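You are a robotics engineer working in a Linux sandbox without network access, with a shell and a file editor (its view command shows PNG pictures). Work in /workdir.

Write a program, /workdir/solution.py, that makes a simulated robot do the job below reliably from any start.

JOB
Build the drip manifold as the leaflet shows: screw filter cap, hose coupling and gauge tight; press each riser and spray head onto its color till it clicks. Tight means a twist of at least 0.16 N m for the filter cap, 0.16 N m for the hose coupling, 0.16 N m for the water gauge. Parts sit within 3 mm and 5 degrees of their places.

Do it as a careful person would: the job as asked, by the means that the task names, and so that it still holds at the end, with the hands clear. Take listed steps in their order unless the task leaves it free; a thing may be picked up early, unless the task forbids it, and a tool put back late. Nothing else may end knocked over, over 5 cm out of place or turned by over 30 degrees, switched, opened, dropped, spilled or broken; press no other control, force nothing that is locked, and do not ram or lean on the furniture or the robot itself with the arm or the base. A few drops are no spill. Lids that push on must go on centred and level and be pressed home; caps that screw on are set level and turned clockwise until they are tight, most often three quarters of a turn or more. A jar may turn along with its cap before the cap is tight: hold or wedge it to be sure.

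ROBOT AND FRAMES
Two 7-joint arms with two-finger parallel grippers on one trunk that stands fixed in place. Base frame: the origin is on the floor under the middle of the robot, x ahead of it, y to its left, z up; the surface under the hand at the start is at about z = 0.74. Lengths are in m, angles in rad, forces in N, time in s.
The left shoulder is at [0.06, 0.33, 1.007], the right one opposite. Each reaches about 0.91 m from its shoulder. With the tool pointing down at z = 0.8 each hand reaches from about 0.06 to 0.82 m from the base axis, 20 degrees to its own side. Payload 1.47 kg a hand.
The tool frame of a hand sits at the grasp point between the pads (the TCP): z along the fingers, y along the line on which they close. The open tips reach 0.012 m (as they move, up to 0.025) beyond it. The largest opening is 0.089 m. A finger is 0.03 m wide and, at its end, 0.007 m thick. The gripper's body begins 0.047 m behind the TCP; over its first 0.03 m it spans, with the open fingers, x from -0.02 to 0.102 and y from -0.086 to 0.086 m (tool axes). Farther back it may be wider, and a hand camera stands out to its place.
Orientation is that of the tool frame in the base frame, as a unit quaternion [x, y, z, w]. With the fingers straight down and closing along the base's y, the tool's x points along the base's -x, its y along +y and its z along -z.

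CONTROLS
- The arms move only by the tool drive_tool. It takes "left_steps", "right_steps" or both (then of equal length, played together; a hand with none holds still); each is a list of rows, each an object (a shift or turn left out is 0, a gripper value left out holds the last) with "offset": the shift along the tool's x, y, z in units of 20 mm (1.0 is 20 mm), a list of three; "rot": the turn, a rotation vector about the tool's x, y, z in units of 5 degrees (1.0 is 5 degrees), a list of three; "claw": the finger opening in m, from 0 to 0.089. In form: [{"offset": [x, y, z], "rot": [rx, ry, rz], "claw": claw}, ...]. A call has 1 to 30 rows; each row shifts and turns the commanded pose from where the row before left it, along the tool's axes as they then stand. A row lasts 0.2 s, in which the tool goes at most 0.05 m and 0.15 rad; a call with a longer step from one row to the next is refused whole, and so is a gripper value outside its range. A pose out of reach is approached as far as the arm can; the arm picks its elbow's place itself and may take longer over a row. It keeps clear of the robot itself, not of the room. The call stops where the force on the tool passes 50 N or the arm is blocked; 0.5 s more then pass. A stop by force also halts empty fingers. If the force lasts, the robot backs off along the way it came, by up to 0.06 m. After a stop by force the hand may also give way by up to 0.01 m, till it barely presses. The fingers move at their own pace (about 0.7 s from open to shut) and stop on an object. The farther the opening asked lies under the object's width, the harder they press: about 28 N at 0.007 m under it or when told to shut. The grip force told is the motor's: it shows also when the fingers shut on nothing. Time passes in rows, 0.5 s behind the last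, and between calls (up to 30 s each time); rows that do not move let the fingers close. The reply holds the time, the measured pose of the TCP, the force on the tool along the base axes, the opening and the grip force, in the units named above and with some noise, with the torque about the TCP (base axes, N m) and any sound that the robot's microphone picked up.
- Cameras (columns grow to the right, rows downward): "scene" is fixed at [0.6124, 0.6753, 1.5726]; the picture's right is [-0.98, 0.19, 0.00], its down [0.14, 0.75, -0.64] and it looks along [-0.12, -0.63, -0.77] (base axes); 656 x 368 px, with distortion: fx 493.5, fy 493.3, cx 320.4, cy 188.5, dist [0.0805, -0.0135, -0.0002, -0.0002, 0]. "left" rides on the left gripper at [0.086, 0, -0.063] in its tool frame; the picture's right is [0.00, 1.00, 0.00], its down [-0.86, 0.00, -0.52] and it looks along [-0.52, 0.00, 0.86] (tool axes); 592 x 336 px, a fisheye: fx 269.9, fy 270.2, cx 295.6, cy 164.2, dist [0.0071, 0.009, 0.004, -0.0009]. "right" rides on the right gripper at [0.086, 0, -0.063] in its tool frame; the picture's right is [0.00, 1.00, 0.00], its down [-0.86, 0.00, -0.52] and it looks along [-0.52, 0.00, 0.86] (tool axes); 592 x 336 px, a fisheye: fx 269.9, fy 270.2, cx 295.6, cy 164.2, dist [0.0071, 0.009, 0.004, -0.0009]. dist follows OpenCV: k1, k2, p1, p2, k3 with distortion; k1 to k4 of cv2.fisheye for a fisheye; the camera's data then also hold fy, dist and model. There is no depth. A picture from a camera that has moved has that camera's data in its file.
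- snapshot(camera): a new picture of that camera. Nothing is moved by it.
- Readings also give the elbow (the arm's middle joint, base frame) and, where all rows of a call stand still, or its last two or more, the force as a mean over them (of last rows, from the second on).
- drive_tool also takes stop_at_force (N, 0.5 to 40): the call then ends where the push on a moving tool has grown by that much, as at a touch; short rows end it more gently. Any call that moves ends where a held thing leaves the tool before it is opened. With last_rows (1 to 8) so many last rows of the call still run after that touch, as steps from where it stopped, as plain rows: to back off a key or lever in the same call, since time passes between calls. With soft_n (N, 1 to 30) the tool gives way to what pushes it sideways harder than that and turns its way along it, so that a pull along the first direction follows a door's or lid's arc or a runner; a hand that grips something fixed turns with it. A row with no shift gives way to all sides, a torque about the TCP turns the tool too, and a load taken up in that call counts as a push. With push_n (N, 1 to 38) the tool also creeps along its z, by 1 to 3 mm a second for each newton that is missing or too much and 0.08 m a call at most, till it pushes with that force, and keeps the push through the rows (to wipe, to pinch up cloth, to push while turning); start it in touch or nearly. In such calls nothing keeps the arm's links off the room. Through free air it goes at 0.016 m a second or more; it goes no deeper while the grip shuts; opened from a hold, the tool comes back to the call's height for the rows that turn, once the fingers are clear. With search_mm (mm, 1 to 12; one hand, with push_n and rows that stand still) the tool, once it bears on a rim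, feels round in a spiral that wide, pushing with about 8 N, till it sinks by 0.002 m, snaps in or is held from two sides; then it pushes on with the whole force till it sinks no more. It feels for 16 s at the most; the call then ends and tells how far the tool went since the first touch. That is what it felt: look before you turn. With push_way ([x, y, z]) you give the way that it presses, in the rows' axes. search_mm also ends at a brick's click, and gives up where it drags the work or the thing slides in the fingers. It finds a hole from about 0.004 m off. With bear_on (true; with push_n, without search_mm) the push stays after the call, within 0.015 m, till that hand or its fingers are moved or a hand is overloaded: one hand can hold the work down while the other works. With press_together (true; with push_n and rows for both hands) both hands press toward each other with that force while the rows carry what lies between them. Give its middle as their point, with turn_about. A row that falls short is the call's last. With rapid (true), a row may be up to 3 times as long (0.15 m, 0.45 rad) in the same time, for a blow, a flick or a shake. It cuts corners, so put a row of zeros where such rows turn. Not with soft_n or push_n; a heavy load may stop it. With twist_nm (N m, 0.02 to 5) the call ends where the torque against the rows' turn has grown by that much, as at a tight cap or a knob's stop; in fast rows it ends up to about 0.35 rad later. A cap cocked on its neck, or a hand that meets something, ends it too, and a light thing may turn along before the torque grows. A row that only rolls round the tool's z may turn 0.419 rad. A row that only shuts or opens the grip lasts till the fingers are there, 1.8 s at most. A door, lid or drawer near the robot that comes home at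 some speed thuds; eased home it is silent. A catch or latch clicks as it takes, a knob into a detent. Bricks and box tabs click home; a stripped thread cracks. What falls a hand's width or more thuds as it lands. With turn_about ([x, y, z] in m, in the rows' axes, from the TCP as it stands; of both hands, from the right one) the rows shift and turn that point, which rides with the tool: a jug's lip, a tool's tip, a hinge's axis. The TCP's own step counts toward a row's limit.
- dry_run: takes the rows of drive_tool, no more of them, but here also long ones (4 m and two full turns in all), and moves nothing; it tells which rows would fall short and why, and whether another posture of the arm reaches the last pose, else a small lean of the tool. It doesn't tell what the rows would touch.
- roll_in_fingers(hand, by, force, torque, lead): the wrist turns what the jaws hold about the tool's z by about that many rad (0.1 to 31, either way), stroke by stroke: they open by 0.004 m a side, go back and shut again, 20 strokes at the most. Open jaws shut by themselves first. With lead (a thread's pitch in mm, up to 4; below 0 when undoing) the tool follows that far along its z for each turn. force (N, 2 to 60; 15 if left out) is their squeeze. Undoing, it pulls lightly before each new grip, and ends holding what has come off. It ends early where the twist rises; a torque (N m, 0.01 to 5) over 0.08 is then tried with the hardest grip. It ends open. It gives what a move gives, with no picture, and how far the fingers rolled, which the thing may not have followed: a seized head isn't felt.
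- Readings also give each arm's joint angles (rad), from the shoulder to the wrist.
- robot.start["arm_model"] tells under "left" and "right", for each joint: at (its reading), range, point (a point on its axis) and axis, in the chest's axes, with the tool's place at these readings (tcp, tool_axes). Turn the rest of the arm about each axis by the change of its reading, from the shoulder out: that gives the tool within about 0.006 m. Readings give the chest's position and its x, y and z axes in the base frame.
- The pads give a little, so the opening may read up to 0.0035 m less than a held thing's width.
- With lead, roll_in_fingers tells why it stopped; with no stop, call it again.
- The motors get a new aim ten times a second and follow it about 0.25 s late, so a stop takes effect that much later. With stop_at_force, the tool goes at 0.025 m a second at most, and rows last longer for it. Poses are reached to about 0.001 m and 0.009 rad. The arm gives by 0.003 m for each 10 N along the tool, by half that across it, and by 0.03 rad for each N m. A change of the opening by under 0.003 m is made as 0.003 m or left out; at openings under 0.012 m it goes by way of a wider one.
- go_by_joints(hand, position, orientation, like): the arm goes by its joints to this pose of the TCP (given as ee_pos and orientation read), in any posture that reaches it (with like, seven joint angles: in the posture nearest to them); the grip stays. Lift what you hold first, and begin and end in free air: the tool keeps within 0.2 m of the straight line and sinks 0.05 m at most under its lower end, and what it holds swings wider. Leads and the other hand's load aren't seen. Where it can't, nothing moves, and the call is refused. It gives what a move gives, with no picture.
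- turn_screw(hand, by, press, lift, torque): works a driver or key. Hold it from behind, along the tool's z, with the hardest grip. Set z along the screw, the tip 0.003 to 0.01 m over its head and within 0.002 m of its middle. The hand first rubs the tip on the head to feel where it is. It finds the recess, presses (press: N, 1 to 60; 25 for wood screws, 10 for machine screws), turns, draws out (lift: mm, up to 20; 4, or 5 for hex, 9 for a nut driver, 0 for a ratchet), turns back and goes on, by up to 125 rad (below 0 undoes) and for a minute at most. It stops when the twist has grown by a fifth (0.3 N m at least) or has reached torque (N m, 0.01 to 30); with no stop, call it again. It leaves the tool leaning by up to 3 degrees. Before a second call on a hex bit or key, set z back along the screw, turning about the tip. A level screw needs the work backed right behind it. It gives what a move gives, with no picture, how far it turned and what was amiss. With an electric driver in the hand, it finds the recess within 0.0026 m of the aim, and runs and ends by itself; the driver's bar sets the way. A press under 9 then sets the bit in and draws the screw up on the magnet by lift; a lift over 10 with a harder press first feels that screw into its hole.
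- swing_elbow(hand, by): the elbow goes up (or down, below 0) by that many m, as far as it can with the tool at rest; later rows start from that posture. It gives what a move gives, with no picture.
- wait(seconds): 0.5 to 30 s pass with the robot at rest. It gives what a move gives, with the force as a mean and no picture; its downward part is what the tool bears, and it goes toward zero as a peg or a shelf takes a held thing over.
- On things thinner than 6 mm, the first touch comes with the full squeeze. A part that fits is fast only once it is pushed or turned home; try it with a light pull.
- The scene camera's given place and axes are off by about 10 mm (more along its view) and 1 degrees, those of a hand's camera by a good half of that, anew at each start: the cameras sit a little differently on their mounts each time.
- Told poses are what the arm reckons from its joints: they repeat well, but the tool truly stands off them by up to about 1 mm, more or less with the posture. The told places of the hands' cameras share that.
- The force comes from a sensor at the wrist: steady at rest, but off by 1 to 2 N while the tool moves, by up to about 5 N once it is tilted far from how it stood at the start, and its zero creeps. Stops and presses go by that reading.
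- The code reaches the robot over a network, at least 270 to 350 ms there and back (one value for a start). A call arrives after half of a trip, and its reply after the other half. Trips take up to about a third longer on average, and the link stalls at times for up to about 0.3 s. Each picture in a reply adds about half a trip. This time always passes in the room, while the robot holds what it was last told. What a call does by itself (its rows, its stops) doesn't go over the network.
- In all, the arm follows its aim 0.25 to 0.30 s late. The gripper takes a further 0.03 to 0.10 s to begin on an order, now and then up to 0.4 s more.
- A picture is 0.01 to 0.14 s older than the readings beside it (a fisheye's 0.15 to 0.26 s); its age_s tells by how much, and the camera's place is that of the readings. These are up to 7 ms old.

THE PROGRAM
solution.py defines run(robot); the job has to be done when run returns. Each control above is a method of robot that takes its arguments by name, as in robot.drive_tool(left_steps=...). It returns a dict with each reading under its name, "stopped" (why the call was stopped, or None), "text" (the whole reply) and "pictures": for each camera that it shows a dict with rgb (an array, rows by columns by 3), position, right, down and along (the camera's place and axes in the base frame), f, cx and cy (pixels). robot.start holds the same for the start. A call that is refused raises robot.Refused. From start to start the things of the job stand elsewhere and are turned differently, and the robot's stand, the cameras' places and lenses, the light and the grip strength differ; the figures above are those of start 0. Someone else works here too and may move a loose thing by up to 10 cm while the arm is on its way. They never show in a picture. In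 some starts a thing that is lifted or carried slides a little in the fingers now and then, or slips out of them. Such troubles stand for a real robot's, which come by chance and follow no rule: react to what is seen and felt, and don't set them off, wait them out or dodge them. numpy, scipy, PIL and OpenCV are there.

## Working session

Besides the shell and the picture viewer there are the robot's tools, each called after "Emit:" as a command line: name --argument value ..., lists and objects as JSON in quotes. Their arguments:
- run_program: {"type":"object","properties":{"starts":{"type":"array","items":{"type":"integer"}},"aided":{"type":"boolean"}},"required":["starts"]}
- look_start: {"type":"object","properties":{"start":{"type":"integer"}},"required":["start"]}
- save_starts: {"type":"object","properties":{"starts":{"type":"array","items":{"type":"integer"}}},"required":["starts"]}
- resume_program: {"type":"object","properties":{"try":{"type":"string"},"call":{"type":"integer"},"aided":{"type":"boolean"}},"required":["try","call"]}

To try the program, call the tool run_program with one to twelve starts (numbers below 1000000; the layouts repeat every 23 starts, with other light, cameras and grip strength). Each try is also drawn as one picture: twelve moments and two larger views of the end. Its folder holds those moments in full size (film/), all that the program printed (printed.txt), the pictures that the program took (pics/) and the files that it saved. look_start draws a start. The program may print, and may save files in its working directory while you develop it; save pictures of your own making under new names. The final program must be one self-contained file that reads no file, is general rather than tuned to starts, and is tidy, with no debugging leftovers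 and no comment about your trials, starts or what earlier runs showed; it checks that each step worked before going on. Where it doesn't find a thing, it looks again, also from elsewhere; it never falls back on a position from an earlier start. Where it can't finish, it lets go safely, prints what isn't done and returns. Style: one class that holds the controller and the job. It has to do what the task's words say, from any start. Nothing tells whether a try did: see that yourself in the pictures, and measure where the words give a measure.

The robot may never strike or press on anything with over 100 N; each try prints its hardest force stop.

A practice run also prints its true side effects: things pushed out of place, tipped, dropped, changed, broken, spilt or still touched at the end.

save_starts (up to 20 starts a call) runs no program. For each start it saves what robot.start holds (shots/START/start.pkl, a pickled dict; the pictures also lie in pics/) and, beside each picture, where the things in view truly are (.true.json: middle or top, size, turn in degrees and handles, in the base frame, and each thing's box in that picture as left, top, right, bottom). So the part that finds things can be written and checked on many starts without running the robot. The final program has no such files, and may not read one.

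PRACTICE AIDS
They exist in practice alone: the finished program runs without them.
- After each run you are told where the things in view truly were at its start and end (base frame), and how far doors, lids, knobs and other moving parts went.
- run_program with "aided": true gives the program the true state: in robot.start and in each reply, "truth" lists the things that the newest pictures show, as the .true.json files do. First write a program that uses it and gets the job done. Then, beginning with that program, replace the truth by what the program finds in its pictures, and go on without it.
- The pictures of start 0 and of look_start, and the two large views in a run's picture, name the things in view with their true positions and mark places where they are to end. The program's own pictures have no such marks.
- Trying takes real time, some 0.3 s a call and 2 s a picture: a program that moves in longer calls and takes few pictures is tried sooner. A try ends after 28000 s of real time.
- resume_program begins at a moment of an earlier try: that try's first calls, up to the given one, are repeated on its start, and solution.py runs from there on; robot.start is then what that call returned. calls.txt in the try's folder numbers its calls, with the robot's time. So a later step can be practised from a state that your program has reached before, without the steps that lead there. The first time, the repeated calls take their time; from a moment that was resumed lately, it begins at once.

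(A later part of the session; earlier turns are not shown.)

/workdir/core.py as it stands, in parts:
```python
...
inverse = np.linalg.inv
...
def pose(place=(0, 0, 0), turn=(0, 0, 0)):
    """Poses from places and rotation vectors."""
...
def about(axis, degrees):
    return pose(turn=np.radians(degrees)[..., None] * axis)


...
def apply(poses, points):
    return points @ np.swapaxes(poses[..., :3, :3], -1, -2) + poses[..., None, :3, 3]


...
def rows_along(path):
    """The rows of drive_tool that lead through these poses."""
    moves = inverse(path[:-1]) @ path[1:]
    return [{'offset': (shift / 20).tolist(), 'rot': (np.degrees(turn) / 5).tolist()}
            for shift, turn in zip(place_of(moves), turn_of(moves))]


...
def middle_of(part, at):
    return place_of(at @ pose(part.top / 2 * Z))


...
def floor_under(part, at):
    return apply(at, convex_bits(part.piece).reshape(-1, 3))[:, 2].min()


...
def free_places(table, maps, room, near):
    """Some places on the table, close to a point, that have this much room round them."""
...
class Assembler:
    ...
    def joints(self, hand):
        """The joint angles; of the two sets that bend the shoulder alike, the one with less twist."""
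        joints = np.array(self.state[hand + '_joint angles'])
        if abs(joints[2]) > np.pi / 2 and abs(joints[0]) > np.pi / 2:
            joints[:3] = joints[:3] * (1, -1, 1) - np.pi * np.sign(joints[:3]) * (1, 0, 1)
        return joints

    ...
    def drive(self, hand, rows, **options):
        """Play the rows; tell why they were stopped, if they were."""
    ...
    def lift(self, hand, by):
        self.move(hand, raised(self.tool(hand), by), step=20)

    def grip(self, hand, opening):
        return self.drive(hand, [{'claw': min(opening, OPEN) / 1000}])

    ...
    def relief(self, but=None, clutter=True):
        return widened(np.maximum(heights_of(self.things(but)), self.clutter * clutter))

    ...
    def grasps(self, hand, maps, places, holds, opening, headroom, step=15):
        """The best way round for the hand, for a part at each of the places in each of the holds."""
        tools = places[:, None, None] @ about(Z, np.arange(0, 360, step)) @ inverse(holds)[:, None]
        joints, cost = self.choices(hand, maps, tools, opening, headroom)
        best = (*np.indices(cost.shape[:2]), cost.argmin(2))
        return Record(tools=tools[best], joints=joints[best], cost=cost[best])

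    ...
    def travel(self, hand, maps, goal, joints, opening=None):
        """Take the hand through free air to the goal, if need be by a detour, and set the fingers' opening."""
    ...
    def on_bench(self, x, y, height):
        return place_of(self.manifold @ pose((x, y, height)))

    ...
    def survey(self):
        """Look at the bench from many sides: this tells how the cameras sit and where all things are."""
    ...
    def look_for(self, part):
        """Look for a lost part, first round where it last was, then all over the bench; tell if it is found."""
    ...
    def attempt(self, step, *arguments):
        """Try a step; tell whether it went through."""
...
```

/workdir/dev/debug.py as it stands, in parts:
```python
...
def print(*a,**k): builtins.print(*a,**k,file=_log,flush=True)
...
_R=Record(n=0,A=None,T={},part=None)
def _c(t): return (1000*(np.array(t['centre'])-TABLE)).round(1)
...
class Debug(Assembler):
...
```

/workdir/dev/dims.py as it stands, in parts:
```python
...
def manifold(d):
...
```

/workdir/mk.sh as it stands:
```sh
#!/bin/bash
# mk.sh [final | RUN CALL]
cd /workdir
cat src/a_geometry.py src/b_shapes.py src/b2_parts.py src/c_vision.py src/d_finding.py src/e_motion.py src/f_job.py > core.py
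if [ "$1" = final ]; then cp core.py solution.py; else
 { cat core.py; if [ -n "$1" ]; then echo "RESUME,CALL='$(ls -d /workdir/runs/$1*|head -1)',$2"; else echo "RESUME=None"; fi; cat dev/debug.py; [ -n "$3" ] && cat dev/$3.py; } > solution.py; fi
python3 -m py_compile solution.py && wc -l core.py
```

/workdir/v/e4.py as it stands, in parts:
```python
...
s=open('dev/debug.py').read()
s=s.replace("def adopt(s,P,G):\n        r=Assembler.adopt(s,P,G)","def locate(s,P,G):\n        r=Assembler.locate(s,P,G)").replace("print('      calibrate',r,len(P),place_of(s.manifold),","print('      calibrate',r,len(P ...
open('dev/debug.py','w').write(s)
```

```bash
cd /workdir && cat dev/debug.py dev/state.py; sed -n 1,208p src/a_geometry.py
```

```text
# ======== development only
import resource, builtins, time, pickle, traceback
_log=open('log.txt','w')
def print(*a,**k): builtins.print(*a,**k,file=_log,flush=True)
np.set_printoptions(linewidth=220,suppress=True,precision=2)
_R=Record(n=0,A=None,T={},part=None)
def _c(t): return (1000*(np.array(t['centre'])-TABLE)).round(1)
def _d(a,b):
    m=inverse(a)@b; return np.r_[place_of(m),np.degrees(turn_of(m))]
def _wrap(name,fmt):
    f=globals()[name]
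    def g(*a,**k):
        r=f(*a,**k); print('     ',name,*fmt(a,r)); return r
    globals()[name]=g
_wrap('search',lambda a,r:(a[0].name,'%.2f'%r[0],None if r[1] is None else (middle_of(a[0],r[1]),r[1][:3,2])))
_wrap('confirm',lambda a,r:('%.2f'%r[0],middle_of(a[0],r[1]),'moved',middle_of(a[0],r[1])-middle_of(a[0],a[1]),'axis',r[1][:3,2],round(a[1][:3,2]@r[1][:3,2],3)))
_wrap('refit',lambda a,r:('%.2f'%r[0],_d(a[1],r[1])[[0,1,2,5]],'at',r[1][:2,3],'%.2f'%np.degrees(turn_of(r[1])[2])))
_rh=refit_hold
def refit_hold(*a): r=_rh(*a); _R.H.append(r); return r
class Proxy:
    def __init__(s,r): s.r=r; s.start=r.start; s.Refused=r.Refused
    def __getattr__(s,name):
        def f(**k):
            _R.n+=1; r=getattr(s.r,name)(**k)
            if name=='dry_run' and 'fall short' in r['text']: print(_R.n,'dry_run',r['text'][:400].replace('\n',' '))
            elif name=='snapshot':
                T={t['name']:t for t in r.get('truth',())}; _R.T.update(T); _R.now=T; m=T.get('drip manifold'); t=_R.part and T.get(_R.part.name)
                print(_R.n,'snapshot',k['camera'],*(['TRUE man',_c(m)[:2],m['yaw']] if m else []),*(['TRUE part',_c(t),t['yaw'],t['tilt']] if t else []))
            elif name!='dry_run':
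                h=k.get('hand') or [x for x in HANDS if x+'_steps' in k][0]
                extra=[l for l in r['text'].split('\n') if l and not l.startswith(('left','right','chest','time','stops so far'))]
                print(_R.n,h[0],len(k.get(h+'_steps',())),{a:(round(b,2) if isinstance(b,float) else b) for a,b in k.items() if 'steps' not in a and a not in('push_way','soft_n')} or '','t',r['time'],(1000*(r[h+'_ee_pos']-TABLE)).round(1),'F',np.array(r[h+'_wrist_force']),'T',np.array(r[h+'_torque']),'w %.1f'%(1000*r[h+'_width']),'q',np.array(r[h+'_joint angles']) if len(k.get(h+'_steps',()))>8 else r[h+'_joint angles'][6],extra or '')
            return r
        return f
class Debug(Assembler):
    def advance(s,part):
        _R.part=part
        print('==',part.name,part.state,'call',_R.n,'t',s.state['time'],'cpu %.0f'%time.process_time())
        pickle.dump({k:v for k,v in vars(s).items() if k not in('robot','state','table','clutter','survey','fit','close_ups')},open('state_%03d.pkl'%_R.n,'wb'))
        return Assembler.advance(s,part)
    def locate(s,P,G):
        r=Assembler.locate(s,P,G); print('      calibrate',r,len(P),r and place_of(s.manifold),*(_d(np.eye(4),m) for m in s.mounts.values())); return r
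    def survey(s):
        Assembler.survey(s); print('      told mounts',*(np.median(v,0)*[[1],[57.3]] for v in s.told_mounts.values())); pickle.dump((np.packbits(s.table),np.packbits(s.clutter>0)),open('maps.pkl','wb'))
    def snapshot(s,hand):
        p=Assembler.snapshot(s,hand)
        pickle.dump(dict(opening=s.opening(hand),tool=p.tool,camera=p.camera,manifold=s.manifold,held=s.held and (s.held.part.name,s.held.hold),parts={q.name:(q.state,q.at) for q in s.parts}),open('snap_%03d.pkl'%_R.n,'wb'))
        return p
    def check_hold(s,p):
        h=s.held; part=h.part; old=h.hold; _R.H=[]; Assembler.check_hold(s,p); t=_R.now.get(part.name)
        print('      hold',np.array([e[0] for e in _R.H]),middle_of(part,h.hold)-middle_of(part,old),'%.1f'%np.degrees(turn_of(h.hold@inverse(old)))[1],'SLID' if len(_R.H)>4 else '',*(['true-old',apply(inverse(p.tool),_c(t)[None])[0]-middle_of(part,old),'tilt %.0f'%np.degrees(np.arccos(min(1,(p.tool@old)[2,2]))),t['tilt']] if t else []))
    def choose_pick(s,part):
        w=Assembler.choose_pick(s,part); w and print('   pick',w.hand,'width',w.width,round(w.opening-w.width),'slant',round(np.degrees(np.arctan2(w.hold[0,2],-w.hold[2,2]))),'direct',w.direct,'clutter',w.clutter,'z',w.tool[:3,2],w.joints); return w
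    def choose_stroke(s,part):
        w=Assembler.choose_stroke(s,part); print('   stroke',w.hand,'slant',round(np.degrees(np.arctan2(w.hold[0,2],-w.hold[2,2]))),'angle %.2f'%w.angle,w.joints); return w
    def choose_place(s,maps):
        r=Assembler.choose_place(s,maps); print('   place',middle_of(s.held.part,r[0]),r[0][:3,2],'z',r[1][:3,2]); return r
    def push_down(s,hand,force,bias):
        Assembler.push_down(s,hand,force,bias)
        if s.held: p=s.held.part; print('      foot',place_of(inverse(s.over_port(p,p.rim))@pose(s.foot())),'tilt %.1f'%np.degrees(np.arccos(min(1,(s.tool(hand)@s.held.hold)[2,2]))))
def run(robot):
    _R.A=A=Debug(Proxy(robot))
    try:
        if RESUME:
            vars(A).update(pickle.load(open(RESUME+'/state_%03d.pkl'%CALL,'rb'))); t,c=pickle.load(open(RESUME+'/maps.pkl','rb')); _R.n=CALL
            for old,new in zip(A.parts,kit()): vars(old).update({k:v for k,v in vars(new).items() if k not in('state','at','known')})
            A.table=np.unpackbits(t)[:SPOTS[...,0].size].reshape(SPOTS.shape[:2])>0; A.clutter=np.int16(55)*np.unpackbits(c).reshape(MAP_SIZE); A.survey=lambda:pickle.dump((t,c),open('maps.pkl','wb'))
            pass
        A.build()
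    except Exception: print(traceback.format_exc())
    print('END t',A.state['time'],'cpu %.0f'%time.process_time(),'rss',resource.getrusage(0).ru_maxrss//1024)
    builtins.print(''.join(l for l in open('log.txt') if l.startswith(('Giving','Not done','The mani','END','Traceback')))[-300:])
# offline Assembler from a saved state: A=load('021_start0',call=None)
import glob,json,pickle,time,os
exec(open('core.py').read())
from tool_mont import mont
from tool_truth import truth
np.set_printoptions(linewidth=200,suppress=True,precision=2)
def rundir(p): return sorted(glob.glob('runs/'+p+'*'),key=len)[0]
_pf=picture_from
def picture_from(d,hand,opening=None,tool=None):
    p=_pf(d,hand)
    if opening is not None:
        p.tool=p.told@inverse(CAMERA) if tool is None else tool; p.camera=p.told; p.fingers=moved(finger_shape(opening),p.tool)
    return p
class Fake:
    def __init__(s,start): s.start=start; s.Refused=KeyError
def load(prefix,call=None):
    run=rundir(prefix); s=int(run.split('start')[1])%23
    A=Assembler(Fake(pickle.load(open(f'shots/{s}/start.pkl','rb'))))
    f=sorted(glob.glob(run+'/state_*.pkl'),key=lambda f:int(f.split('_')[-1][:-4]))[-1] if call is None else run+'/state_%03d.pkl'%call
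    vars(A).update(pickle.load(open(f,'rb'))); t,c=pickle.load(open(run+'/maps.pkl','rb'))
    for old,new in zip(A.parts,kit()): vars(old).update({k:v for k,v in vars(new).items() if k not in('state','at')})
    A.table=np.unpackbits(t)[:SPOTS[...,0].size].reshape(SPOTS.shape[:2])>0; A.clutter=np.int16(55)*np.unpackbits(c).reshape(MAP_SIZE)
    A.P={p.name:p for p in A.parts}
    return A
def topmap(A,centre=None,r=None,k=1):
    h=heights_of(A.things()); im=np.full(h.shape+(3,),60,np.uint8)
    im[np.kron(A.table,np.ones((2,2)))>0]=(150,180,200); im[A.clutter>0]=(200,120,200)
    c=cv2.applyColorMap(np.uint8(np.clip(h*2,0,255)),cv2.COLORMAP_JET); im[h>0]=c[h>0]
    if centre is not None:
        i,j=cells_of(np.array(centre,float)); r=int(r/2); im=im[max(i-r,0):i+r,max(j-r,0):j+r]
    return cv2.resize(np.ascontiguousarray(im[::-1,::-1]),None,fx=k,fy=k,interpolation=cv2.INTER_NEAREST)
def snap(prefix,call):
    run=rundir(prefix); S=sorted(glob.glob(run+'/snap_*.pkl'),key=lambda f:int(f.split('_')[-1][:-4])); F=[f for f in sorted(glob.glob(run+'/pics/*.png'),key=lambda f:int(f.split('/')[-1].split('_')[0])) if '/000_' not in f and 'scene' not in f]
    k=S.index(run+'/snap_%03d.pkl'%call); m=pickle.load(open(S[k],'rb')); f=F[k+len(F)-len(S)]
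    d=json.load(open(f[:-3]+'json')); d['rgb']=cv2.imread(f)[...,::-1]; d['position']=np.array(d['position'])
    p=picture_from(d,f.split('_')[-1][:-4],m['opening'],m.get('tool')); p.camera=m['camera']; p.meta=m; p.file=f
    return p
def bgr(p): return np.ascontiguousarray(p.rgb[...,::-1])
def draw(picture,shape,at,k=4,roi=None,in_the_way=(),size=None):
    e=outline(shape,inverse(picture.camera)@at,picture,in_the_way)
    im=np.clip(picture.rgb*picture.gains*175,0,255).astype(np.uint8)[...,::-1]
    if not len(e.points): return np.zeros((size or 50,size or 50,3),np.uint8)
    lo=e.pixels.min(0)-8; hi=e.pixels.max(0)+8
    if roi is not None: c=project(picture,apply(inverse(picture.camera)@at,np.array([roi[0]],float)))[0]; lo=c-roi[1]; hi=c+roi[1]
    if size: c=(lo+hi)/2; r=(hi-lo).max()/2; lo=c-r; hi=c+r; k=size/(2*r)
    out=cv2.warpAffine(np.ascontiguousarray(im),np.array([[k,0,-k*lo[0]],[0,k,-k*lo[1]]]),tuple(int(round(v)) for v in (hi-lo)*k),flags=cv2.INTER_CUBIC)
    miss,w=search_edges(picture,e,2)
    for u,ww in zip(e.pixels,w): cv2.circle(out,tuple(int(round(v*8)) for v in (u-lo)*k),9,(255,255,255) if ww>.4 else (255,0,255),-1,cv2.LINE_AA,3)
    return out
def survey_pics(prefix):
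    run=rundir(prefix); first=min(int(f.split('_')[-1][:-4]) for f in glob.glob(run+'/state_*.pkl')); A=load(prefix,first)
    P=[snap(prefix,c) for c in sorted(int(f.split('_')[-1][:-4]) for f in glob.glob(run+'/snap_*.pkl')) if c<=first]
    for p in P: p.camera=p.told@A.mounts[p.hand]
    return A,P
def tpose(t): return pose((*(1000*np.array(t['centre'][:2])),0))@about(Z,t['yaw'])
def set_joints(A,hand,q,opening=None):
    A.state=dict(A.state); t=forward(A.arms[hand],np.array([q],float))[0][0]
    A.state[hand+'_joint angles']=np.array(q); A.state[hand+'_ee_pos']=place_of(t)/1000+TABLE; A.state[hand+'_orientation']=Rotation.from_matrix(t[:3,:3]).as_quat()
    if opening is not None: A.state[hand+'_width']=opening/1000
    return t
def why_routes(A,hand,maps,goal,joints):
    import inspect
    src=open('core.py').read(); i=src.index('    def routes('); j=src.index('    def follow(')
    import textwrap; code=textwrap.dedent(src[i:j]).replace("        if reached.all() and not intrusion","        print(level,'unreached',np.flatnonzero(~reached),'of',len(reached),'hit',np.flatnonzero(intrusion(maps,points,2))[[0,-1]] if intrusion(maps,points,2).any() else '',len(points),intrusion(maps,points,2).max().round())\n        if reached.all() and not intrusion")
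    g=dict(globals()); exec(code,g); return g['routes'](A,hand,maps,goal,joints)
def raw_pic(f,opening=88.7):
    d=json.load(open(f[:-3]+'json')); d['rgb']=cv2.imread(f)[...,::-1]; d['position']=np.array(d['position'])
    p=picture_from(d,f.split('_')[-1][:-4],opening); p.file=f; return p
def resurvey(prefix):
    """Redo the survey of a run without state files from its pictures."""
    run=rundir(prefix); s=int(run.split('start')[1])%23
    A=Assembler(Fake(pickle.load(open(f'shots/{s}/start.pkl','rb'))))
    F=[f for f in sorted(glob.glob(run+'/pics/*.png'),key=lambda f:int(f.split('/')[-1].split('_')[0])) if 'scene' not in f]
    P=[raw_pic(f) for f in F[:16]]
    def fm():
        assert A.locate(P[:2],FAINT); return P[:2]
    A.find_manifold=fm; A.tour=lambda:P[2:]; A.survey(); A.P={p.name:p for p in A.parts}; A.pics=P; A.rest=F[16:]
    return A
"""Build the drip manifold with two arms and their hand cameras.

Lengths are in mm, along the robot's base axes, with z = 0 on the table top. Poses are 4 x 4
matrices, often stacked. A part's own z is its axis, starting at the end that goes on first.
"""
from types import SimpleNamespace as Record

import cv2
import numpy as np
from scipy.spatial.transform import Rotation

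HANDS = ('left', 'right')
TABLE = np.array([0.0, 0.0, 0.74])
X, Y, Z = np.eye(3)
inverse = np.linalg.inv


# ---------------------------------------------------------------- geometry

def pose(place=(0, 0, 0), turn=(0, 0, 0)):
    """Poses from places and rotation vectors."""
    place, turn = np.broadcast_arrays(np.asarray(place, float), np.asarray(turn, float))
    result = np.tile(np.eye(4), place.shape[:-1] + (1, 1))
    turned = Rotation.from_rotvec(turn.reshape(-1, 3).copy()).as_matrix()
    result[..., :3, :3] = turned.reshape(place.shape + (3,))
    result[..., :3, 3] = place
    return result


def about(axis, degrees):
    return pose(turn=np.radians(degrees)[..., None] * axis)


def raised(poses, by):
    return pose(np.asarray(by, float)[..., None] * Z) @ poses


def apply(poses, points):
    return points @ np.swapaxes(poses[..., :3, :3], -1, -2) + poses[..., None, :3, 3]


def place_of(poses):
    return poses[..., :3, 3]


def turn_of(poses):
    turns = Rotation.from_matrix(poses[..., :3, :3].reshape(-1, 3, 3)).as_rotvec()
    return turns.reshape(poses.shape[:-2] + (3,))


def length(vectors):
    return np.sqrt(np.einsum('...i,...i', vectors, vectors))


def unit(vectors):
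    return vectors / (length(vectors)[..., None] + 1e-12)


def grid(*axes):
    """Every combination of the given values, one in each row."""
    return np.stack(np.meshgrid(*axes, indexing='ij'), -1).reshape(-1, len(axes)).astype(float)


def gap(one, other):
    """The distance between two poses, and the angle between them in degrees."""
    move = inverse(one) @ other
    return length(place_of(move)), np.degrees(length(turn_of(move)))


def stood_on(at, place):
    """The pose moved to the place and set upright by the shortest turn."""
    axis = at[:3, 2]
    return pose(place, unit(np.cross(axis, Z)) * np.arccos(min(axis[2], 1))) @ pose(-place_of(at)) @ at


def headed_like(at, other):
    """The pose moved to the other's place and turned about the vertical till its z has the same heading."""
    (x, y), (u, v) = at[:2, 2], other[:2, 2]
    return pose(place_of(other), np.arctan2(x * v - y * u, x * u + y * v + 1e-6) * Z) @ pose(-place_of(at)) @ at


def divided(poses, step=45.0, angle=0.135):
    """The same path with its steps cut short enough, each a straight line and an even turn."""
    path = [poses[0]]
    for begin, end in zip(poses, poses[1:]):
        move = inverse(begin) @ end
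        shift, turn = place_of(move), turn_of(move)
        count = int(np.ceil(max(length(shift) / step, length(turn) / angle, 1e-6)))
        shares = np.arange(1, count + 1)[:, None] / count
        path.extend(begin @ pose(shares * shift, shares * turn))


def rows_along(path):
    """The rows of drive_tool that lead through these poses."""
    moves = inverse(path[:-1]) @ path[1:]
    return [{'offset': (shift / 20).tolist(), 'rot': (np.degrees(turn) / 5).tolist()}
            for shift, turn in zip(place_of(moves), turn_of(moves))]


# ---------------------------------------------------------------- the arm and its hand

POINTING_DOWN = about(Y, 180)
CAMERA = pose((86, 0, -62.8)) @ about(Y, -31.17) @ about(Z, 90)
OPEN = 89.0


def arm_from(start, hand):
    """The arm's joints as twists, from the model that the robot gives."""
    model = start['arm_model'][hand]
    chest = pose(1000 * (start['chest position'] - TABLE))
    chest[:3, :3] = np.transpose(start['chest axes'])
    points = apply(chest, 1000 * np.array(model['point']))
    axes = unit(model['axis'] @ chest[:3, :3].T)
    twists = np.zeros((7, 4, 4))
    twists[:, :3, :3] = np.cross(np.eye(3), axes[:, None])
    twists[:, :3, 3] = np.cross(points, axes)
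    turn = Rotation.from_matrix(np.transpose(model['tool_axes'])).as_rotvec()
    low, high = np.transpose(model['range'])
    return Record(at=np.array(model['at']), low=low, high=high, points=points, axes=axes,
                  twists=twists, tool=chest @ pose(1000 * np.array(model['tcp']), turn))


def forward(arm, joints):
    """The tool's pose and each joint's point and axis, for every row of joint angles."""
    link, points, axes = np.eye(4), [], []
    for k, twist in enumerate(arm.twists):
        angle = (joints[:, k] - arm.at[k])[:, None, None]
        link = link @ (np.eye(4) + np.sin(angle) * twist + (1 - np.cos(angle)) * (twist @ twist))
        points.append(link[:, :3, :3] @ arm.points[k] + place_of(link))
        axes.append(link[:, :3, :3] @ arm.axes[k])
    return link @ arm.tool, np.stack(points, 1), np.stack(axes, 1)


def backward(arm, goals, seeds, rounds=18):
    """Joint angles near the seeds that reach the goals, and whether they do so with room left."""
    joints = np.array(np.broadcast_to(seeds, (len(goals), 7)))
    low, high = arm.low + 0.12, arm.high - 0.12
    low[3], low[5], high[3], high[5] = 0.55, 0.2, 2.7, 2.6
    for _ in range(rounds):
        tools, points, axes = forward(arm, joints)
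        way = tools[:, :3, 2]
        miss = np.hstack([place_of(goals) - place_of(tools), 200 * (goals[:, :3, 2] - way)])
        effect = np.concatenate([np.cross(axes, place_of(tools)[:, None] - points),
                                 200 * np.cross(axes, way[:, None])], 2)[:, :6]
        pull = np.linalg.solve(np.swapaxes(effect, 1, 2) @ effect + 150 * np.eye(6), miss[..., None])
        step = (effect @ pull)[..., 0]
        step *= np.minimum(1, 0.5 / (np.abs(step).max(1, keepdims=True) + 1e-9))
        joints[:, :6] = np.clip(joints[:, :6] + step, low[:6], high[:6])
    tools = forward(arm, joints)[0]
    across = np.einsum('ni,nij->nj', goals[:, :3, 0], tools[:, :3, :2])
    joints[:, 6] += np.arctan2(across[:, 1], across[:, 0]) * np.sign(arm.axes[6] @ arm.tool[:3, 2])
    return joints, (length(miss) < 1) & (low[6] < joints[:, 6]) & (joints[:, 6] < high[6])


def within_reach(arm, tools, joints, rise):
    """The poses raised, and drawn toward the shoulder where need be; their joints, and whether all are reached."""
    over, inward = raised(tools, rise), unit((arm.points[0] - place_of(tools)) * (1, 1, 0))
    for _ in range(7):
        joints, reached = backward(arm, over, joints, 6)
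        reached |= rise < 2
        if reached.all():
            return over, joints, True
        over = pose(15 * inward * ~reached[:, None]) @ over
    return raised(tools, rise), joints, False


def fingertip(opening):
    """How far the fingertips reach beyond the tool's origin."""
    return np.interp(opening, (0, 16, 30, 45, 60, OPEN), (24.2, 25.3, 25.2, 23.7, 21, 12.6))


def touching_poses():
    """Poses of the shut hand with its fingertips down on the origin, and a cost for leaning."""
    yaws, leans = grid(np.arange(0, 360, 15), (0, -16, 16, -28, 28)).T
    tools = about(Z, yaws) @ POINTING_DOWN @ about(X, leans)
    corners = fingertip(0) * Z - 6 * np.sign(tools[:, 2, 1].round(3))[:, None] * Y
    return tools @ pose(-corners), np.abs(leans) / 16


def skin(low, high, step):
    """Points over the faces of a box, no farther apart than the step."""
    points = grid(*(np.linspace(a, b, int(np.ceil((b - a) / step)) + 1) for a, b in zip(low, high)))
    return points[((points == low) | (points == high)).any(1)]


def finger_points(opening):
    inner, tip = opening / 2, fingertip(opening)
    finger = np.vstack([skin((-15, inner, tip - 9), (15, inner + 7, tip), 10),
                        skin((-15, inner, -4), (15, inner + 14, tip - 10), 11)])
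    return np.vstack([finger, finger * (1, -1, 1), skin((-15, -inner - 18, -35), (15, inner + 18, -14), 11)])


def body_points(opening):
    knuckle = min(opening / 2 + 52, 87)
    return np.vstack([skin(low, high, 19) for low, high in (
        ((-9, -knuckle, -70), (9, knuckle, -34)), ((-27, -54, -60), (27, 54, -45)),
        ((-33, -55, -160), (33, 55, -70)), ((-58, -19, -118), (-45, 19, -80)),
        ((45, -15, -115), (64, 15, -100)), ((74, -15, -96), (112, 15, -64)))])


def link_points(arm, joints):
    """Middles of balls that cover the wrist and the forearm."""
    tools, points, _ = forward(arm, joints)
    shares = np.linspace(0, 1, 7)[:, None]
    forearm = points[:, None, 3] * shares + points[:, None, 4] * (1 - shares)
    return np.concatenate([apply(tools, grid((0,), (0,), (-185, -245))), forearm], 1)
```

```bash
cd /workdir && cp -r src src_ctx14 && cat > dev/fall.py <<'E'

def _build(s):
    s.survey(); rng=np.random.default_rng(int(1000*abs(s.manifold[0,3])))
    alive=[p for p in s.parts if p.name in('hose coupling','red riser') or 'head' in p.name]
    out=open('falls.txt','w')
    for trial in range(30):
        if not alive: break
        w=np.array([1 if 'head' in p.name else 2 for p in alive],float); part=alive[rng.choice(len(alive),p=w/w.sum())]
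        s.setbacks=0
        for _ in range(8):
            if s.held or s.setbacks>2: break
            s.setbacks+=not s.attempt(s.advance,part)
        if not s.held:
            print('Giving up',part.name); alive.remove(part); continue
        held=s.held; hand=held.hand; maps=s.relief()
        h=rng.choice([25,60,110,190]); v=rng.choice([50,150]); way=s.manifold[:3,0]*rng.choice([-1,1])
        try:
            spot=free_places(s.table,maps,70,s.on_bench(rng.uniform(-100,100),-120,0))[0]
            for _ in range(12):
                tool=s.tool(hand)@about(Y,rng.uniform(-50,50)); at=tool@held.hold
                at=pose(spot-middle_of(part,at)*(1,1,0)+(h-floor_under(part,at))*Z)@at
                g=s.grasps(hand,maps,at[None],held.hold[None],held.opening,10,360)
                if np.isfinite(g.cost[0,0]): break
            else: raise RuntimeError('no pose')
            goal=g.tools[0,0]; step=0.2*v
            begin=pose(-2.3*step*way)@goal
            s.travel(hand,maps,begin,g.joints[0,0])
            rows=rows_along(pose(np.outer(np.arange(5),step*way))@begin); rows[2]['claw']=(held.width+8)/1000
            s.held=None; s.drive(hand,rows+[{}]*5,stop_at_force=None) if 0 else s.drive(hand,rows+[{}]*5)
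            s.lift(hand,max(70-h,0)); s.grip(hand,0)
        except (RuntimeError,ValueError,IndexError) as e:
            print('trial failed',e)
            if s.held and not s.attempt(s.put_down): s.attempt(s.let_go)
            continue
        part.state,part.at='lost',at; _R.T.pop(part.name,None)
        found=False
        try: found=s.look_for(part)
        except RuntimeError as e: print(e)
        t=_R.T.get(part.name); m=inverse(s.manifold)
        print('FALL',part.name,h,v)
        builtins.print(repr(dict(name=part.name,h=int(h),v=int(v),found=bool(found),way=float(way@s.manifold[:3,0]),at=apply(m,spot[None])[0].round().tolist(),end=t and apply(m,_c(t)[None])[0].round().tolist(),call=_R.n)),file=out,flush=True)
        if not found or not t or _c(t)[2]<-100: alive.remove(part)
Debug.build=_build
E
./mk.sh "" "" fall
```

```text
1908 core.py
```

Emit:
run_program --starts '[1,2,5,8,14,17]' --aided true

```text
start 1: the program ran to its end; ended at 1456 s after 784 calls; force stops 0; side effects: wj dr head yellow on the floor; wj dr head blue on the floor; picture: runs/064_start1/film.png
truly, at the start (base frame, m): drip manifold middle [0.682, -0.085, 0.78], turned -90.0 degrees; filter screen middle [0.571, 0.181, 0.763], turned 80.0 degrees; filter cap middle [0.807, 0.222, 0.754], turned 157.0 degrees; hose coupling middle [0.555, -0.079, 0.753], turned 108.0 degrees; water gauge middle [0.502, 0.085, 0.759], turned -152.0 degrees; red riser middle [0.816, -0.35, 0.748], turned -97.0 degrees; red spray head middle [0.603, -0.128, 0.748], turned 94.0 degrees; yellow riser middle [0.653, -0.332, 0.787], turned -93.0 degrees; yellow spray head middle [0.666, 0.185, 0.748], turned 120.0 degrees; green riser middle [0.491, -0.324, 0.795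], turned -93.0 degrees; green spray head middle [0.605, -0.204, 0.748], turned 5.0 degrees; blue riser middle [0.599, -0.329, 0.802], turned -93.0 degrees; blue spray head middle [0.626, 0.214, 0.748], turned -108.0 degrees; riser block middle [0.572, -0.328, 0.749], turned -93.0 degrees; gauge block middle [0.555, 0.02, 0.748], turned -90.0 degrees
truly, at the end (base frame, m): drip manifold middle [0.682, -0.085, 0.78], turned -90.0 degrees; filter screen middle [0.571, 0.189, 0.763], turned 76.0 degrees; filter cap middle [0.807, 0.222, 0.754], turned 157.0 degrees; hose coupling middle [0.571, -0.187, 0.753], turned 156.0 degrees; water gauge middle [0.502, 0.085, 0.759], turned -152.0 degrees; red riser middle [0.568, -0.109, 0.748], turned -68.0 degrees; red spray head middle [0.644, 0.198, 0.748], turned 117.0 degrees; yellow riser middle [0.653, -0.332, 0.788], turned -93.0 degrees; green riser middle [0.491, -0.324, 0.795], turned -93.0 degrees; green spray head middle [0.908, -0.261, 0.751], turned 126.0 degrees; blue riser middle [0.599, -0.33, 0.803], turned -93.0 degrees; riser block middle [0.572, -0.328, 0.749], turned -93.0 degrees; gauge block middle [0.555, 0.02, 0.748], turned -90.0 degrees; manifold leaflet middle [0.849, -0.085, 0.873], turned -90.0 degrees; end cap middle [0.52, 0.45, 0.747], turned -90.0 degrees; thumb nut middle [0.54, 0.363, 0.747], turned -90.0 degrees
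END t 1455.1 cpu 146 rss 147

start 2: the program ran to its end; ended at 1727 s after 886 calls; force stops 0; side effects: wj dr coupling on the floor; wj dr riser red on the floor; wj dr head red on the floor; wj dr head yellow on the floor; picture: runs/064_start2/film.png
truly, at the start (base frame, m): drip manifold middle [0.57, 0.119, 0.78], turned -95.0 degrees; filter screen middle [0.601, 0.495, 0.763], turned -84.0 degrees; filter cap middle [0.687, 0.388, 0.754], turned 37.0 degrees; hose coupling middle [0.451, 0.292, 0.753], turned 112.0 degrees; water gauge middle [0.478, 0.381, 0.759], turned 178.0 degrees; red riser middle [0.444, 0.109, 0.748], turned -115.0 degrees; red spray head middle [0.48, 0.026, 0.748], turned -53.0 degrees; yellow riser middle [0.59, -0.117, 0.787], turned -91.0 degrees; yellow spray head middle [0.432, 0.035, 0.748], turned 160.0 degrees; green riser middle [0.428, -0.115, 0.795], turned -91.0 degrees; green spray head middle [0.386, -0.173, 0.748], turned 55.0 degrees; blue riser middle [0.536, -0.116, 0.802], turned -91.0 degrees; blue spray head middle [0.387, 0.191, 0.748], turned 26.0 degrees; riser block middle [0.509, -0.116, 0.749], turned -91.0 degrees; gauge block middle [0.455, 0.22, 0.748], turned -90.0 degrees
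truly, at the end (base frame, m): drip manifold middle [0.57, 0.119, 0.78], turned -95.0 degrees; filter screen middle [0.601, 0.495, 0.763], turned -84.0 degrees; filter cap middle [0.687, 0.388, 0.754], turned 37.0 degrees; water gauge middle [0.478, 0.381, 0.759], turned 178.0 degrees; red riser middle [0.015, 0.282, 0.008], turned -156.0 degrees; green riser middle [0.428, -0.117, 0.795], turned -90.0 degrees; green spray head middle [0.146, -0.103, 0.054], turned 170.0 degrees; blue spray head middle [0.509, -0.068, 0.748], turned -83.0 degrees; motor capacitor middle [0.595, 0.56, 0.766], turned -90.0 degrees; thumb nut middle [0.51, 0.583, 0.747], turned -90.0 degrees; output gear middle [0.59, 0.665, 0.748], turned -90.0 degrees; thumb nut middle [0.44, 0.563, 0.747], turned -90.0 degrees; chain sprocket middle [0.498, 0.665, 0.749], turned -90.0 degrees; manifold leaflet middle [0.749, 0.115, 0.873], turned -90.0 degrees; gauge block middle [0.455, 0.22, 0.748], turned -90.0 degrees; opener drive leaflet middle [0.749, 0.845, 0.873], turned -90.0 degrees
Giving up blue spray head
END t 1726.5 cpu 264 rss 153

start 5: the program ran to its end; ended at 1316 s after 695 calls; force stops 0; side effects: wj dr coupling on the floor; wj dr head yellow on the floor; picture: runs/064_start5/film.png
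truly, at the start (base frame, m): drip manifold middle [0.639, 0.129, 0.78], turned -91.0 degrees; filter screen middle [0.535, 0.14, 0.763], turned 92.0 degrees; filter cap middle [0.479, 0.374, 0.754], turned -48.0 degrees; hose coupling middle [0.478, 0.301, 0.753], turned 69.0 degrees; water gauge middle [0.673, 0.366, 0.759], turned 167.0 degrees; red riser middle [0.751, -0.191, 0.748], turned -106.0 degrees; red spray head middle [0.529, 0.041, 0.748], turned 67.0 degrees; yellow riser middle [0.651, -0.147, 0.787], turned -90.0 degrees; yellow spray head middle [0.527, -0.071, 0.748], turned 26.0 degrees; green riser middle [0.489, -0.147, 0.795], turned -90.0 degrees; green spray head middle [0.463, 0.098, 0.748], turned -8.0 degrees; blue riser middle [0.597, -0.147, 0.802], turned -90.0 degrees; blue spray head middle [0.717, -0.144, 0.748], turned -96.0 degrees; gauge block middle [0.505, 0.22, 0.748], turned -90.0 degrees; riser block middle [0.57, -0.147, 0.749], turned -90.0 degrees; manifold leaflet middle [0.799, 0.115, 0.873], turned -90.0 degrees
truly, at the end (base frame, m): drip manifold middle [0.639, 0.129, 0.78], turned -91.0 degrees; filter screen middle [0.541, 0.191, 0.753], turned -81.0 degrees; filter cap middle [0.479, 0.374, 0.754], turned -48.0 degrees; hose coupling middle [0.64, -0.185, 0.013], turned -82.0 degrees; water gauge middle [0.741, 0.373, 0.759], turned 25.0 degrees; red riser middle [0.507, 0.178, 0.756], turned 175.0 degrees; red spray head middle [0.559, -0.042, 0.748], turned 9.0 degrees; yellow riser middle [0.651, -0.147, 0.787], turned -90.0 degrees; yellow spray head middle [0.278, -0.199, 0.008], turned -61.0 degrees; green riser middle [0.489, -0.147, 0.795], turned -90.0 degrees; green spray head middle [0.435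, 0.033, 0.748], turned 148.0 degrees; blue riser middle [0.597, -0.147, 0.802], turned -90.0 degrees; blue spray head middle [0.467, -0.015, 0.748], turned -131.0 degrees; gauge block middle [0.502, 0.225, 0.748], turned -84.0 degrees; manifold leaflet middle [0.799, 0.115, 0.873], turned -90.0 degrees; riser block middle [0.57, -0.147, 0.749], turned -90.0 degrees
END t 1314.9 cpu 128 rss 148

start 8: the program ran to its end; ended at 1119 s after 651 calls; force stops 0; side effects: none; picture: runs/064_start8/film.png
truly, at the start (base frame, m): drip manifold middle [0.621, 0.066, 0.78], turned -88.0 degrees; filter screen middle [0.518, -0.038, 0.763], turned -44.0 degrees; filter cap middle [0.502, 0.24, 0.754], turned -156.0 degrees; hose coupling middle [0.653, 0.324, 0.753], turned -135.0 degrees; water gauge middle [0.448, -0.119, 0.759], turned -19.0 degrees; red riser middle [0.54, 0.041, 0.748], turned 154.0 degrees; red spray head middle [0.46, 0.056, 0.748], turned 138.0 degrees; yellow riser middle [0.693, -0.293, 0.787], turned -98.0 degrees; yellow spray head middle [0.482, -0.192, 0.748], turned 116.0 degrees; green riser middle [0.533, -0.271, 0.795], turned -98.0 degrees; green spray head middle [0.532, -0.108, 0.748], turned 32.0 degrees; blue riser middle [0.64, -0.286, 0.802], turned -98.0 degrees; blue spray head middle [0.525, -0.198, 0.748], turned -150.0 degrees; gauge block middle [0.505, 0.12, 0.748], turned -90.0 degrees; riser block middle [0.613, -0.282, 0.749], turned -98.0 degrees; thumb nut middle [0.49, 0.463, 0.747], turned -90.0 degrees
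truly, at the end (base frame, m): drip manifold middle [0.621, 0.066, 0.78], turned -88.0 degrees; filter screen middle [0.521, -0.039, 0.763], turned -43.0 degrees; filter cap middle [0.502, 0.24, 0.754], turned -156.0 degrees; hose coupling middle [0.577, 0.286, 0.753], turned 92.0 degrees; water gauge middle [0.448, -0.119, 0.759], turned -19.0 degrees; red riser middle [0.455, 0.096, 0.748], turned 73.0 degrees; red spray head middle [0.538, 0.076, 0.748], turned -52.0 degrees; yellow riser middle [0.693, -0.293, 0.787], turned -98.0 degrees; yellow spray head middle [0.48, 0.0, 0.748], turned 86.0 degrees; green riser middle [0.533, -0.271, 0.795], turned -98.0 degrees; green spray head middle [0.554, -0.233, 0.751], turned 84.0 degrees; blue riser middle [0.64, -0.286, 0.802], turned -98.0 degrees; blue spray head middle [0.548, -0.09, 0.748], turned 10.0 degrees; gauge block middle [0.505, 0.12, 0.748], turned -90.0 degrees; manifold leaflet middle [0.792, 0.019, 0.873], turned -92.0 degrees; riser block middle [0.613, -0.282, 0.749], turned -98.0 degrees
END t 1119.0 cpu 132 rss 147

start 14: the program ran to its end; ended at 1442 s after 745 calls; force stops 0; side effects: wj dr riser red on the floor; wj dr head blue on the floor; wj dr coupling was dropped, not set down; picture: runs/064_start14/film.png
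truly, at the start (base frame, m): drip manifold middle [0.632, -0.035, 0.78], turned -90.0 degrees; filter screen middle [0.549, 0.257, 0.763], turned 68.0 degrees; filter cap middle [0.639, 0.311, 0.754], turned 139.0 degrees; hose coupling middle [0.542, -0.074, 0.753], turned 174.0 degrees; water gauge middle [0.448, 0.291, 0.759], turned 4.0 degrees; red riser middle [0.48, -0.134, 0.748], turned -115.0 degrees; red spray head middle [0.53, -0.172, 0.748], turned 51.0 degrees; yellow riser middle [0.657, -0.332, 0.787], turned -95.0 degrees; yellow spray head middle [0.493, -0.088, 0.748], turned 9.0 degrees; green riser middle [0.496, -0.316, 0.795], turned -95.0 degrees; green spray head middle [0.796, -0.291, 0.748], turned -53.0 degrees; blue riser middle [0.603, -0.327, 0.802], turned -95.0 degrees; blue spray head middle [0.598, 0.176, 0.748], turned 84.0 degrees; gauge block middle [0.505, 0.07, 0.748], turned -90.0 degrees; thumb nut middle [0.49, 0.413, 0.747], turned -90.0 degrees; riser block middle [0.576, -0.324, 0.749], turned -95.0 degrees
truly, at the end (base frame, m): drip manifold middle [0.632, -0.035, 0.78], turned -90.0 degrees; filter screen middle [0.549, 0.257, 0.763], turned 68.0 degrees; filter cap middle [0.639, 0.311, 0.754], turned 139.0 degrees; hose coupling middle [0.425, 0.004, 0.76], turned -169.0 degrees; water gauge middle [0.448, 0.291, 0.759], turned 4.0 degrees; red riser middle [0.323, 0.328, 0.008], turned -8.0 degrees; red spray head middle [0.534, -0.089, 0.748], turned -124.0 degrees; yellow riser middle [0.657, -0.332, 0.787], turned -95.0 degrees; yellow spray head middle [0.426, -0.141, 0.748], turned -11.0 degrees; green riser middle [0.496, -0.316, 0.795], turned -95.0 degrees; green spray head middle [0.796, -0.291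, 0.748], turned -53.0 degrees; blue riser middle [0.603, -0.327, 0.802], turned -95.0 degrees; riser block middle [0.576, -0.324, 0.749], turned -95.0 degrees; gauge block middle [0.505, 0.07, 0.748], turned -90.0 degrees; end cap middle [0.47, 0.5, 0.747], turned -90.0 degrees; manifold leaflet middle [0.801, -0.034, 0.873], turned -90.0 degrees
Giving up red riser
END t 1441.7 cpu 142 rss 147

start 17: the program ran to its end; ended at 1486 s after 789 calls; force stops 0; side effects: wj dr head yellow on the floor; picture: runs/064_start17/film.png
truly, at the start (base frame, m): drip manifold middle [0.634, 0.024, 0.78], turned -92.0 degrees; filter screen middle [0.433, 0.294, 0.763], turned -134.0 degrees; filter cap middle [0.543, 0.407, 0.754], turned -74.0 degrees; hose coupling middle [0.624, 0.326, 0.753], turned -179.0 degrees; water gauge middle [0.526, 0.273, 0.759], turned -82.0 degrees; red riser middle [0.809, -0.23, 0.748], turned -51.0 degrees; red spray head middle [0.537, 0.087, 0.748], turned 47.0 degrees; yellow riser middle [0.609, -0.218, 0.787], turned -94.0 degrees; yellow spray head middle [0.417, 0.161, 0.748], turned -116.0 degrees; green riser middle [0.448, -0.207, 0.795], turned -94.0 degrees; green spray head middle [0.477, -0.046, 0.748], turned 178.0 degrees; blue riser middle [0.555, -0.215, 0.802], turned -94.0 degrees; blue spray head middle [0.552, 0.019, 0.748], turned -83.0 degrees; riser block middle [0.528, -0.213, 0.749], turned -94.0 degrees; gauge block middle [0.505, 0.17, 0.748], turned -90.0 degrees; thumb nut middle [0.49, 0.513, 0.747], turned -90.0 degrees
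truly, at the end (base frame, m): drip manifold middle [0.634, 0.024, 0.78], turned -92.0 degrees; filter screen middle [0.433, 0.294, 0.763], turned -134.0 degrees; filter cap middle [0.543, 0.407, 0.754], turned -74.0 degrees; hose coupling middle [0.45, 0.233, 0.753], turned 109.0 degrees; water gauge middle [0.526, 0.273, 0.759], turned -82.0 degrees; red riser middle [0.552, 0.008, 0.748], turned -56.0 degrees; yellow riser middle [0.609, -0.218, 0.787], turned -94.0 degrees; green riser middle [0.448, -0.207, 0.795], turned -94.0 degrees; green spray head middle [0.476, 0.011, 0.748], turned 160.0 degrees; blue riser middle [0.555, -0.215, 0.802], turned -94.0 degrees; blue spray head middle [0.658, -0.214, 0.751], turned 130.0 degrees; riser block middle [0.528, -0.213, 0.749], turned -94.0 degrees; gauge block middle [0.505, 0.17, 0.748], turned -90.0 degrees; manifold leaflet middle [0.8, 0.079, 0.873], turned -90.0 degrees; thumb nut middle [0.49, 0.513, 0.747], turned -90.0 degrees; end cap middle [0.47, 0.6, 0.747], turned -90.0 degrees
END t 1485.4 cpu 186 rss 147
```

```bash
cd /workdir; cat > v/fallstat.py <<'E'
import glob,sys,numpy as np
R=[dict(eval(l),run=f.split('/')[-2]) for f in glob.glob('/workdir/runs/'+sys.argv[1]+'*/falls.txt') for l in open(f)]
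for r in R:
    r['d']=999 if not r['end'] or r['end'][2]<-100 else np.hypot(*(np.array(r['end'])-r['at'])[:2])
for h in sorted({r['h'] for r in R}):
    for v in sorted({r['v'] for r in R}):
        S=[r for r in R if r['h']==h and r['v']==v]
        print(h,v,len(S),*(k+str(sorted(int(r['d']) for r in S if k in r['name'])) for k in('head','riser','coupling')))
for r in R:
    if r['found']!=(r['d']<999): print(r)
E
./py v/fallstat.py 064
```

```text
25 50 30 head[10, 11, 22, 25, 26, 27, 28, 29, 31, 33, 46, 46, 61, 63, 66, 99, 999] riser[9, 23, 27, 31, 36, 56] coupling[4, 11, 14, 24, 38, 50, 999]
25 150 17 head[8, 9, 18, 22, 24, 39, 39, 56, 60, 109] riser[18, 36, 92] coupling[22, 36, 90, 96]
60 50 20 head[15, 28, 31, 33, 34, 39, 42, 45, 68, 78] riser[9, 65, 82] coupling[13, 20, 24, 33, 40, 60, 61]
60 150 15 head[19, 22, 25, 41, 45, 49, 60, 70, 88, 118] riser[68] coupling[57, 61, 71, 999]
110 50 25 head[17, 30, 32, 32, 37, 45, 50, 58, 61, 67, 96, 98, 106, 195, 999, 999] riser[17, 60, 84, 90, 101] coupling[40, 64, 93, 115]
110 150 13 head[41, 69, 70, 74, 77, 82, 89, 117, 188] riser[78, 999] coupling[46, 135]
190 50 26 head[26, 38, 46, 74, 76, 82, 82, 87, 95, 99, 117, 177, 260, 308, 999, 999, 999, 999, 999] riser[12, 23, 70, 90] coupling[83, 156, 192]
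190 150 14 head[28, 53, 70, 89, 100, 125, 152] riser[31, 50, 53, 117] coupling[37, 159, 205]
{'name': 'green spray head', 'h': 110, 'v': 50, 'found': False, 'way': -0.9999999999999998, 'at': [283.0, 62.0, 0.0], 'end': [176.0, 226.0, 11.0], 'call': 445, 'run': '064_start1', 'd': np.float64(195.8187937865005)}
{'name': 'green spray head', 'h': 190, 'v': 50, 'found': True, 'way': 1.0, 'at': [54.0, -118.0, 0.0], 'end': [261.0, -402.0, -686.0], 'call': 886, 'run': '064_start2', 'd': 999}
```

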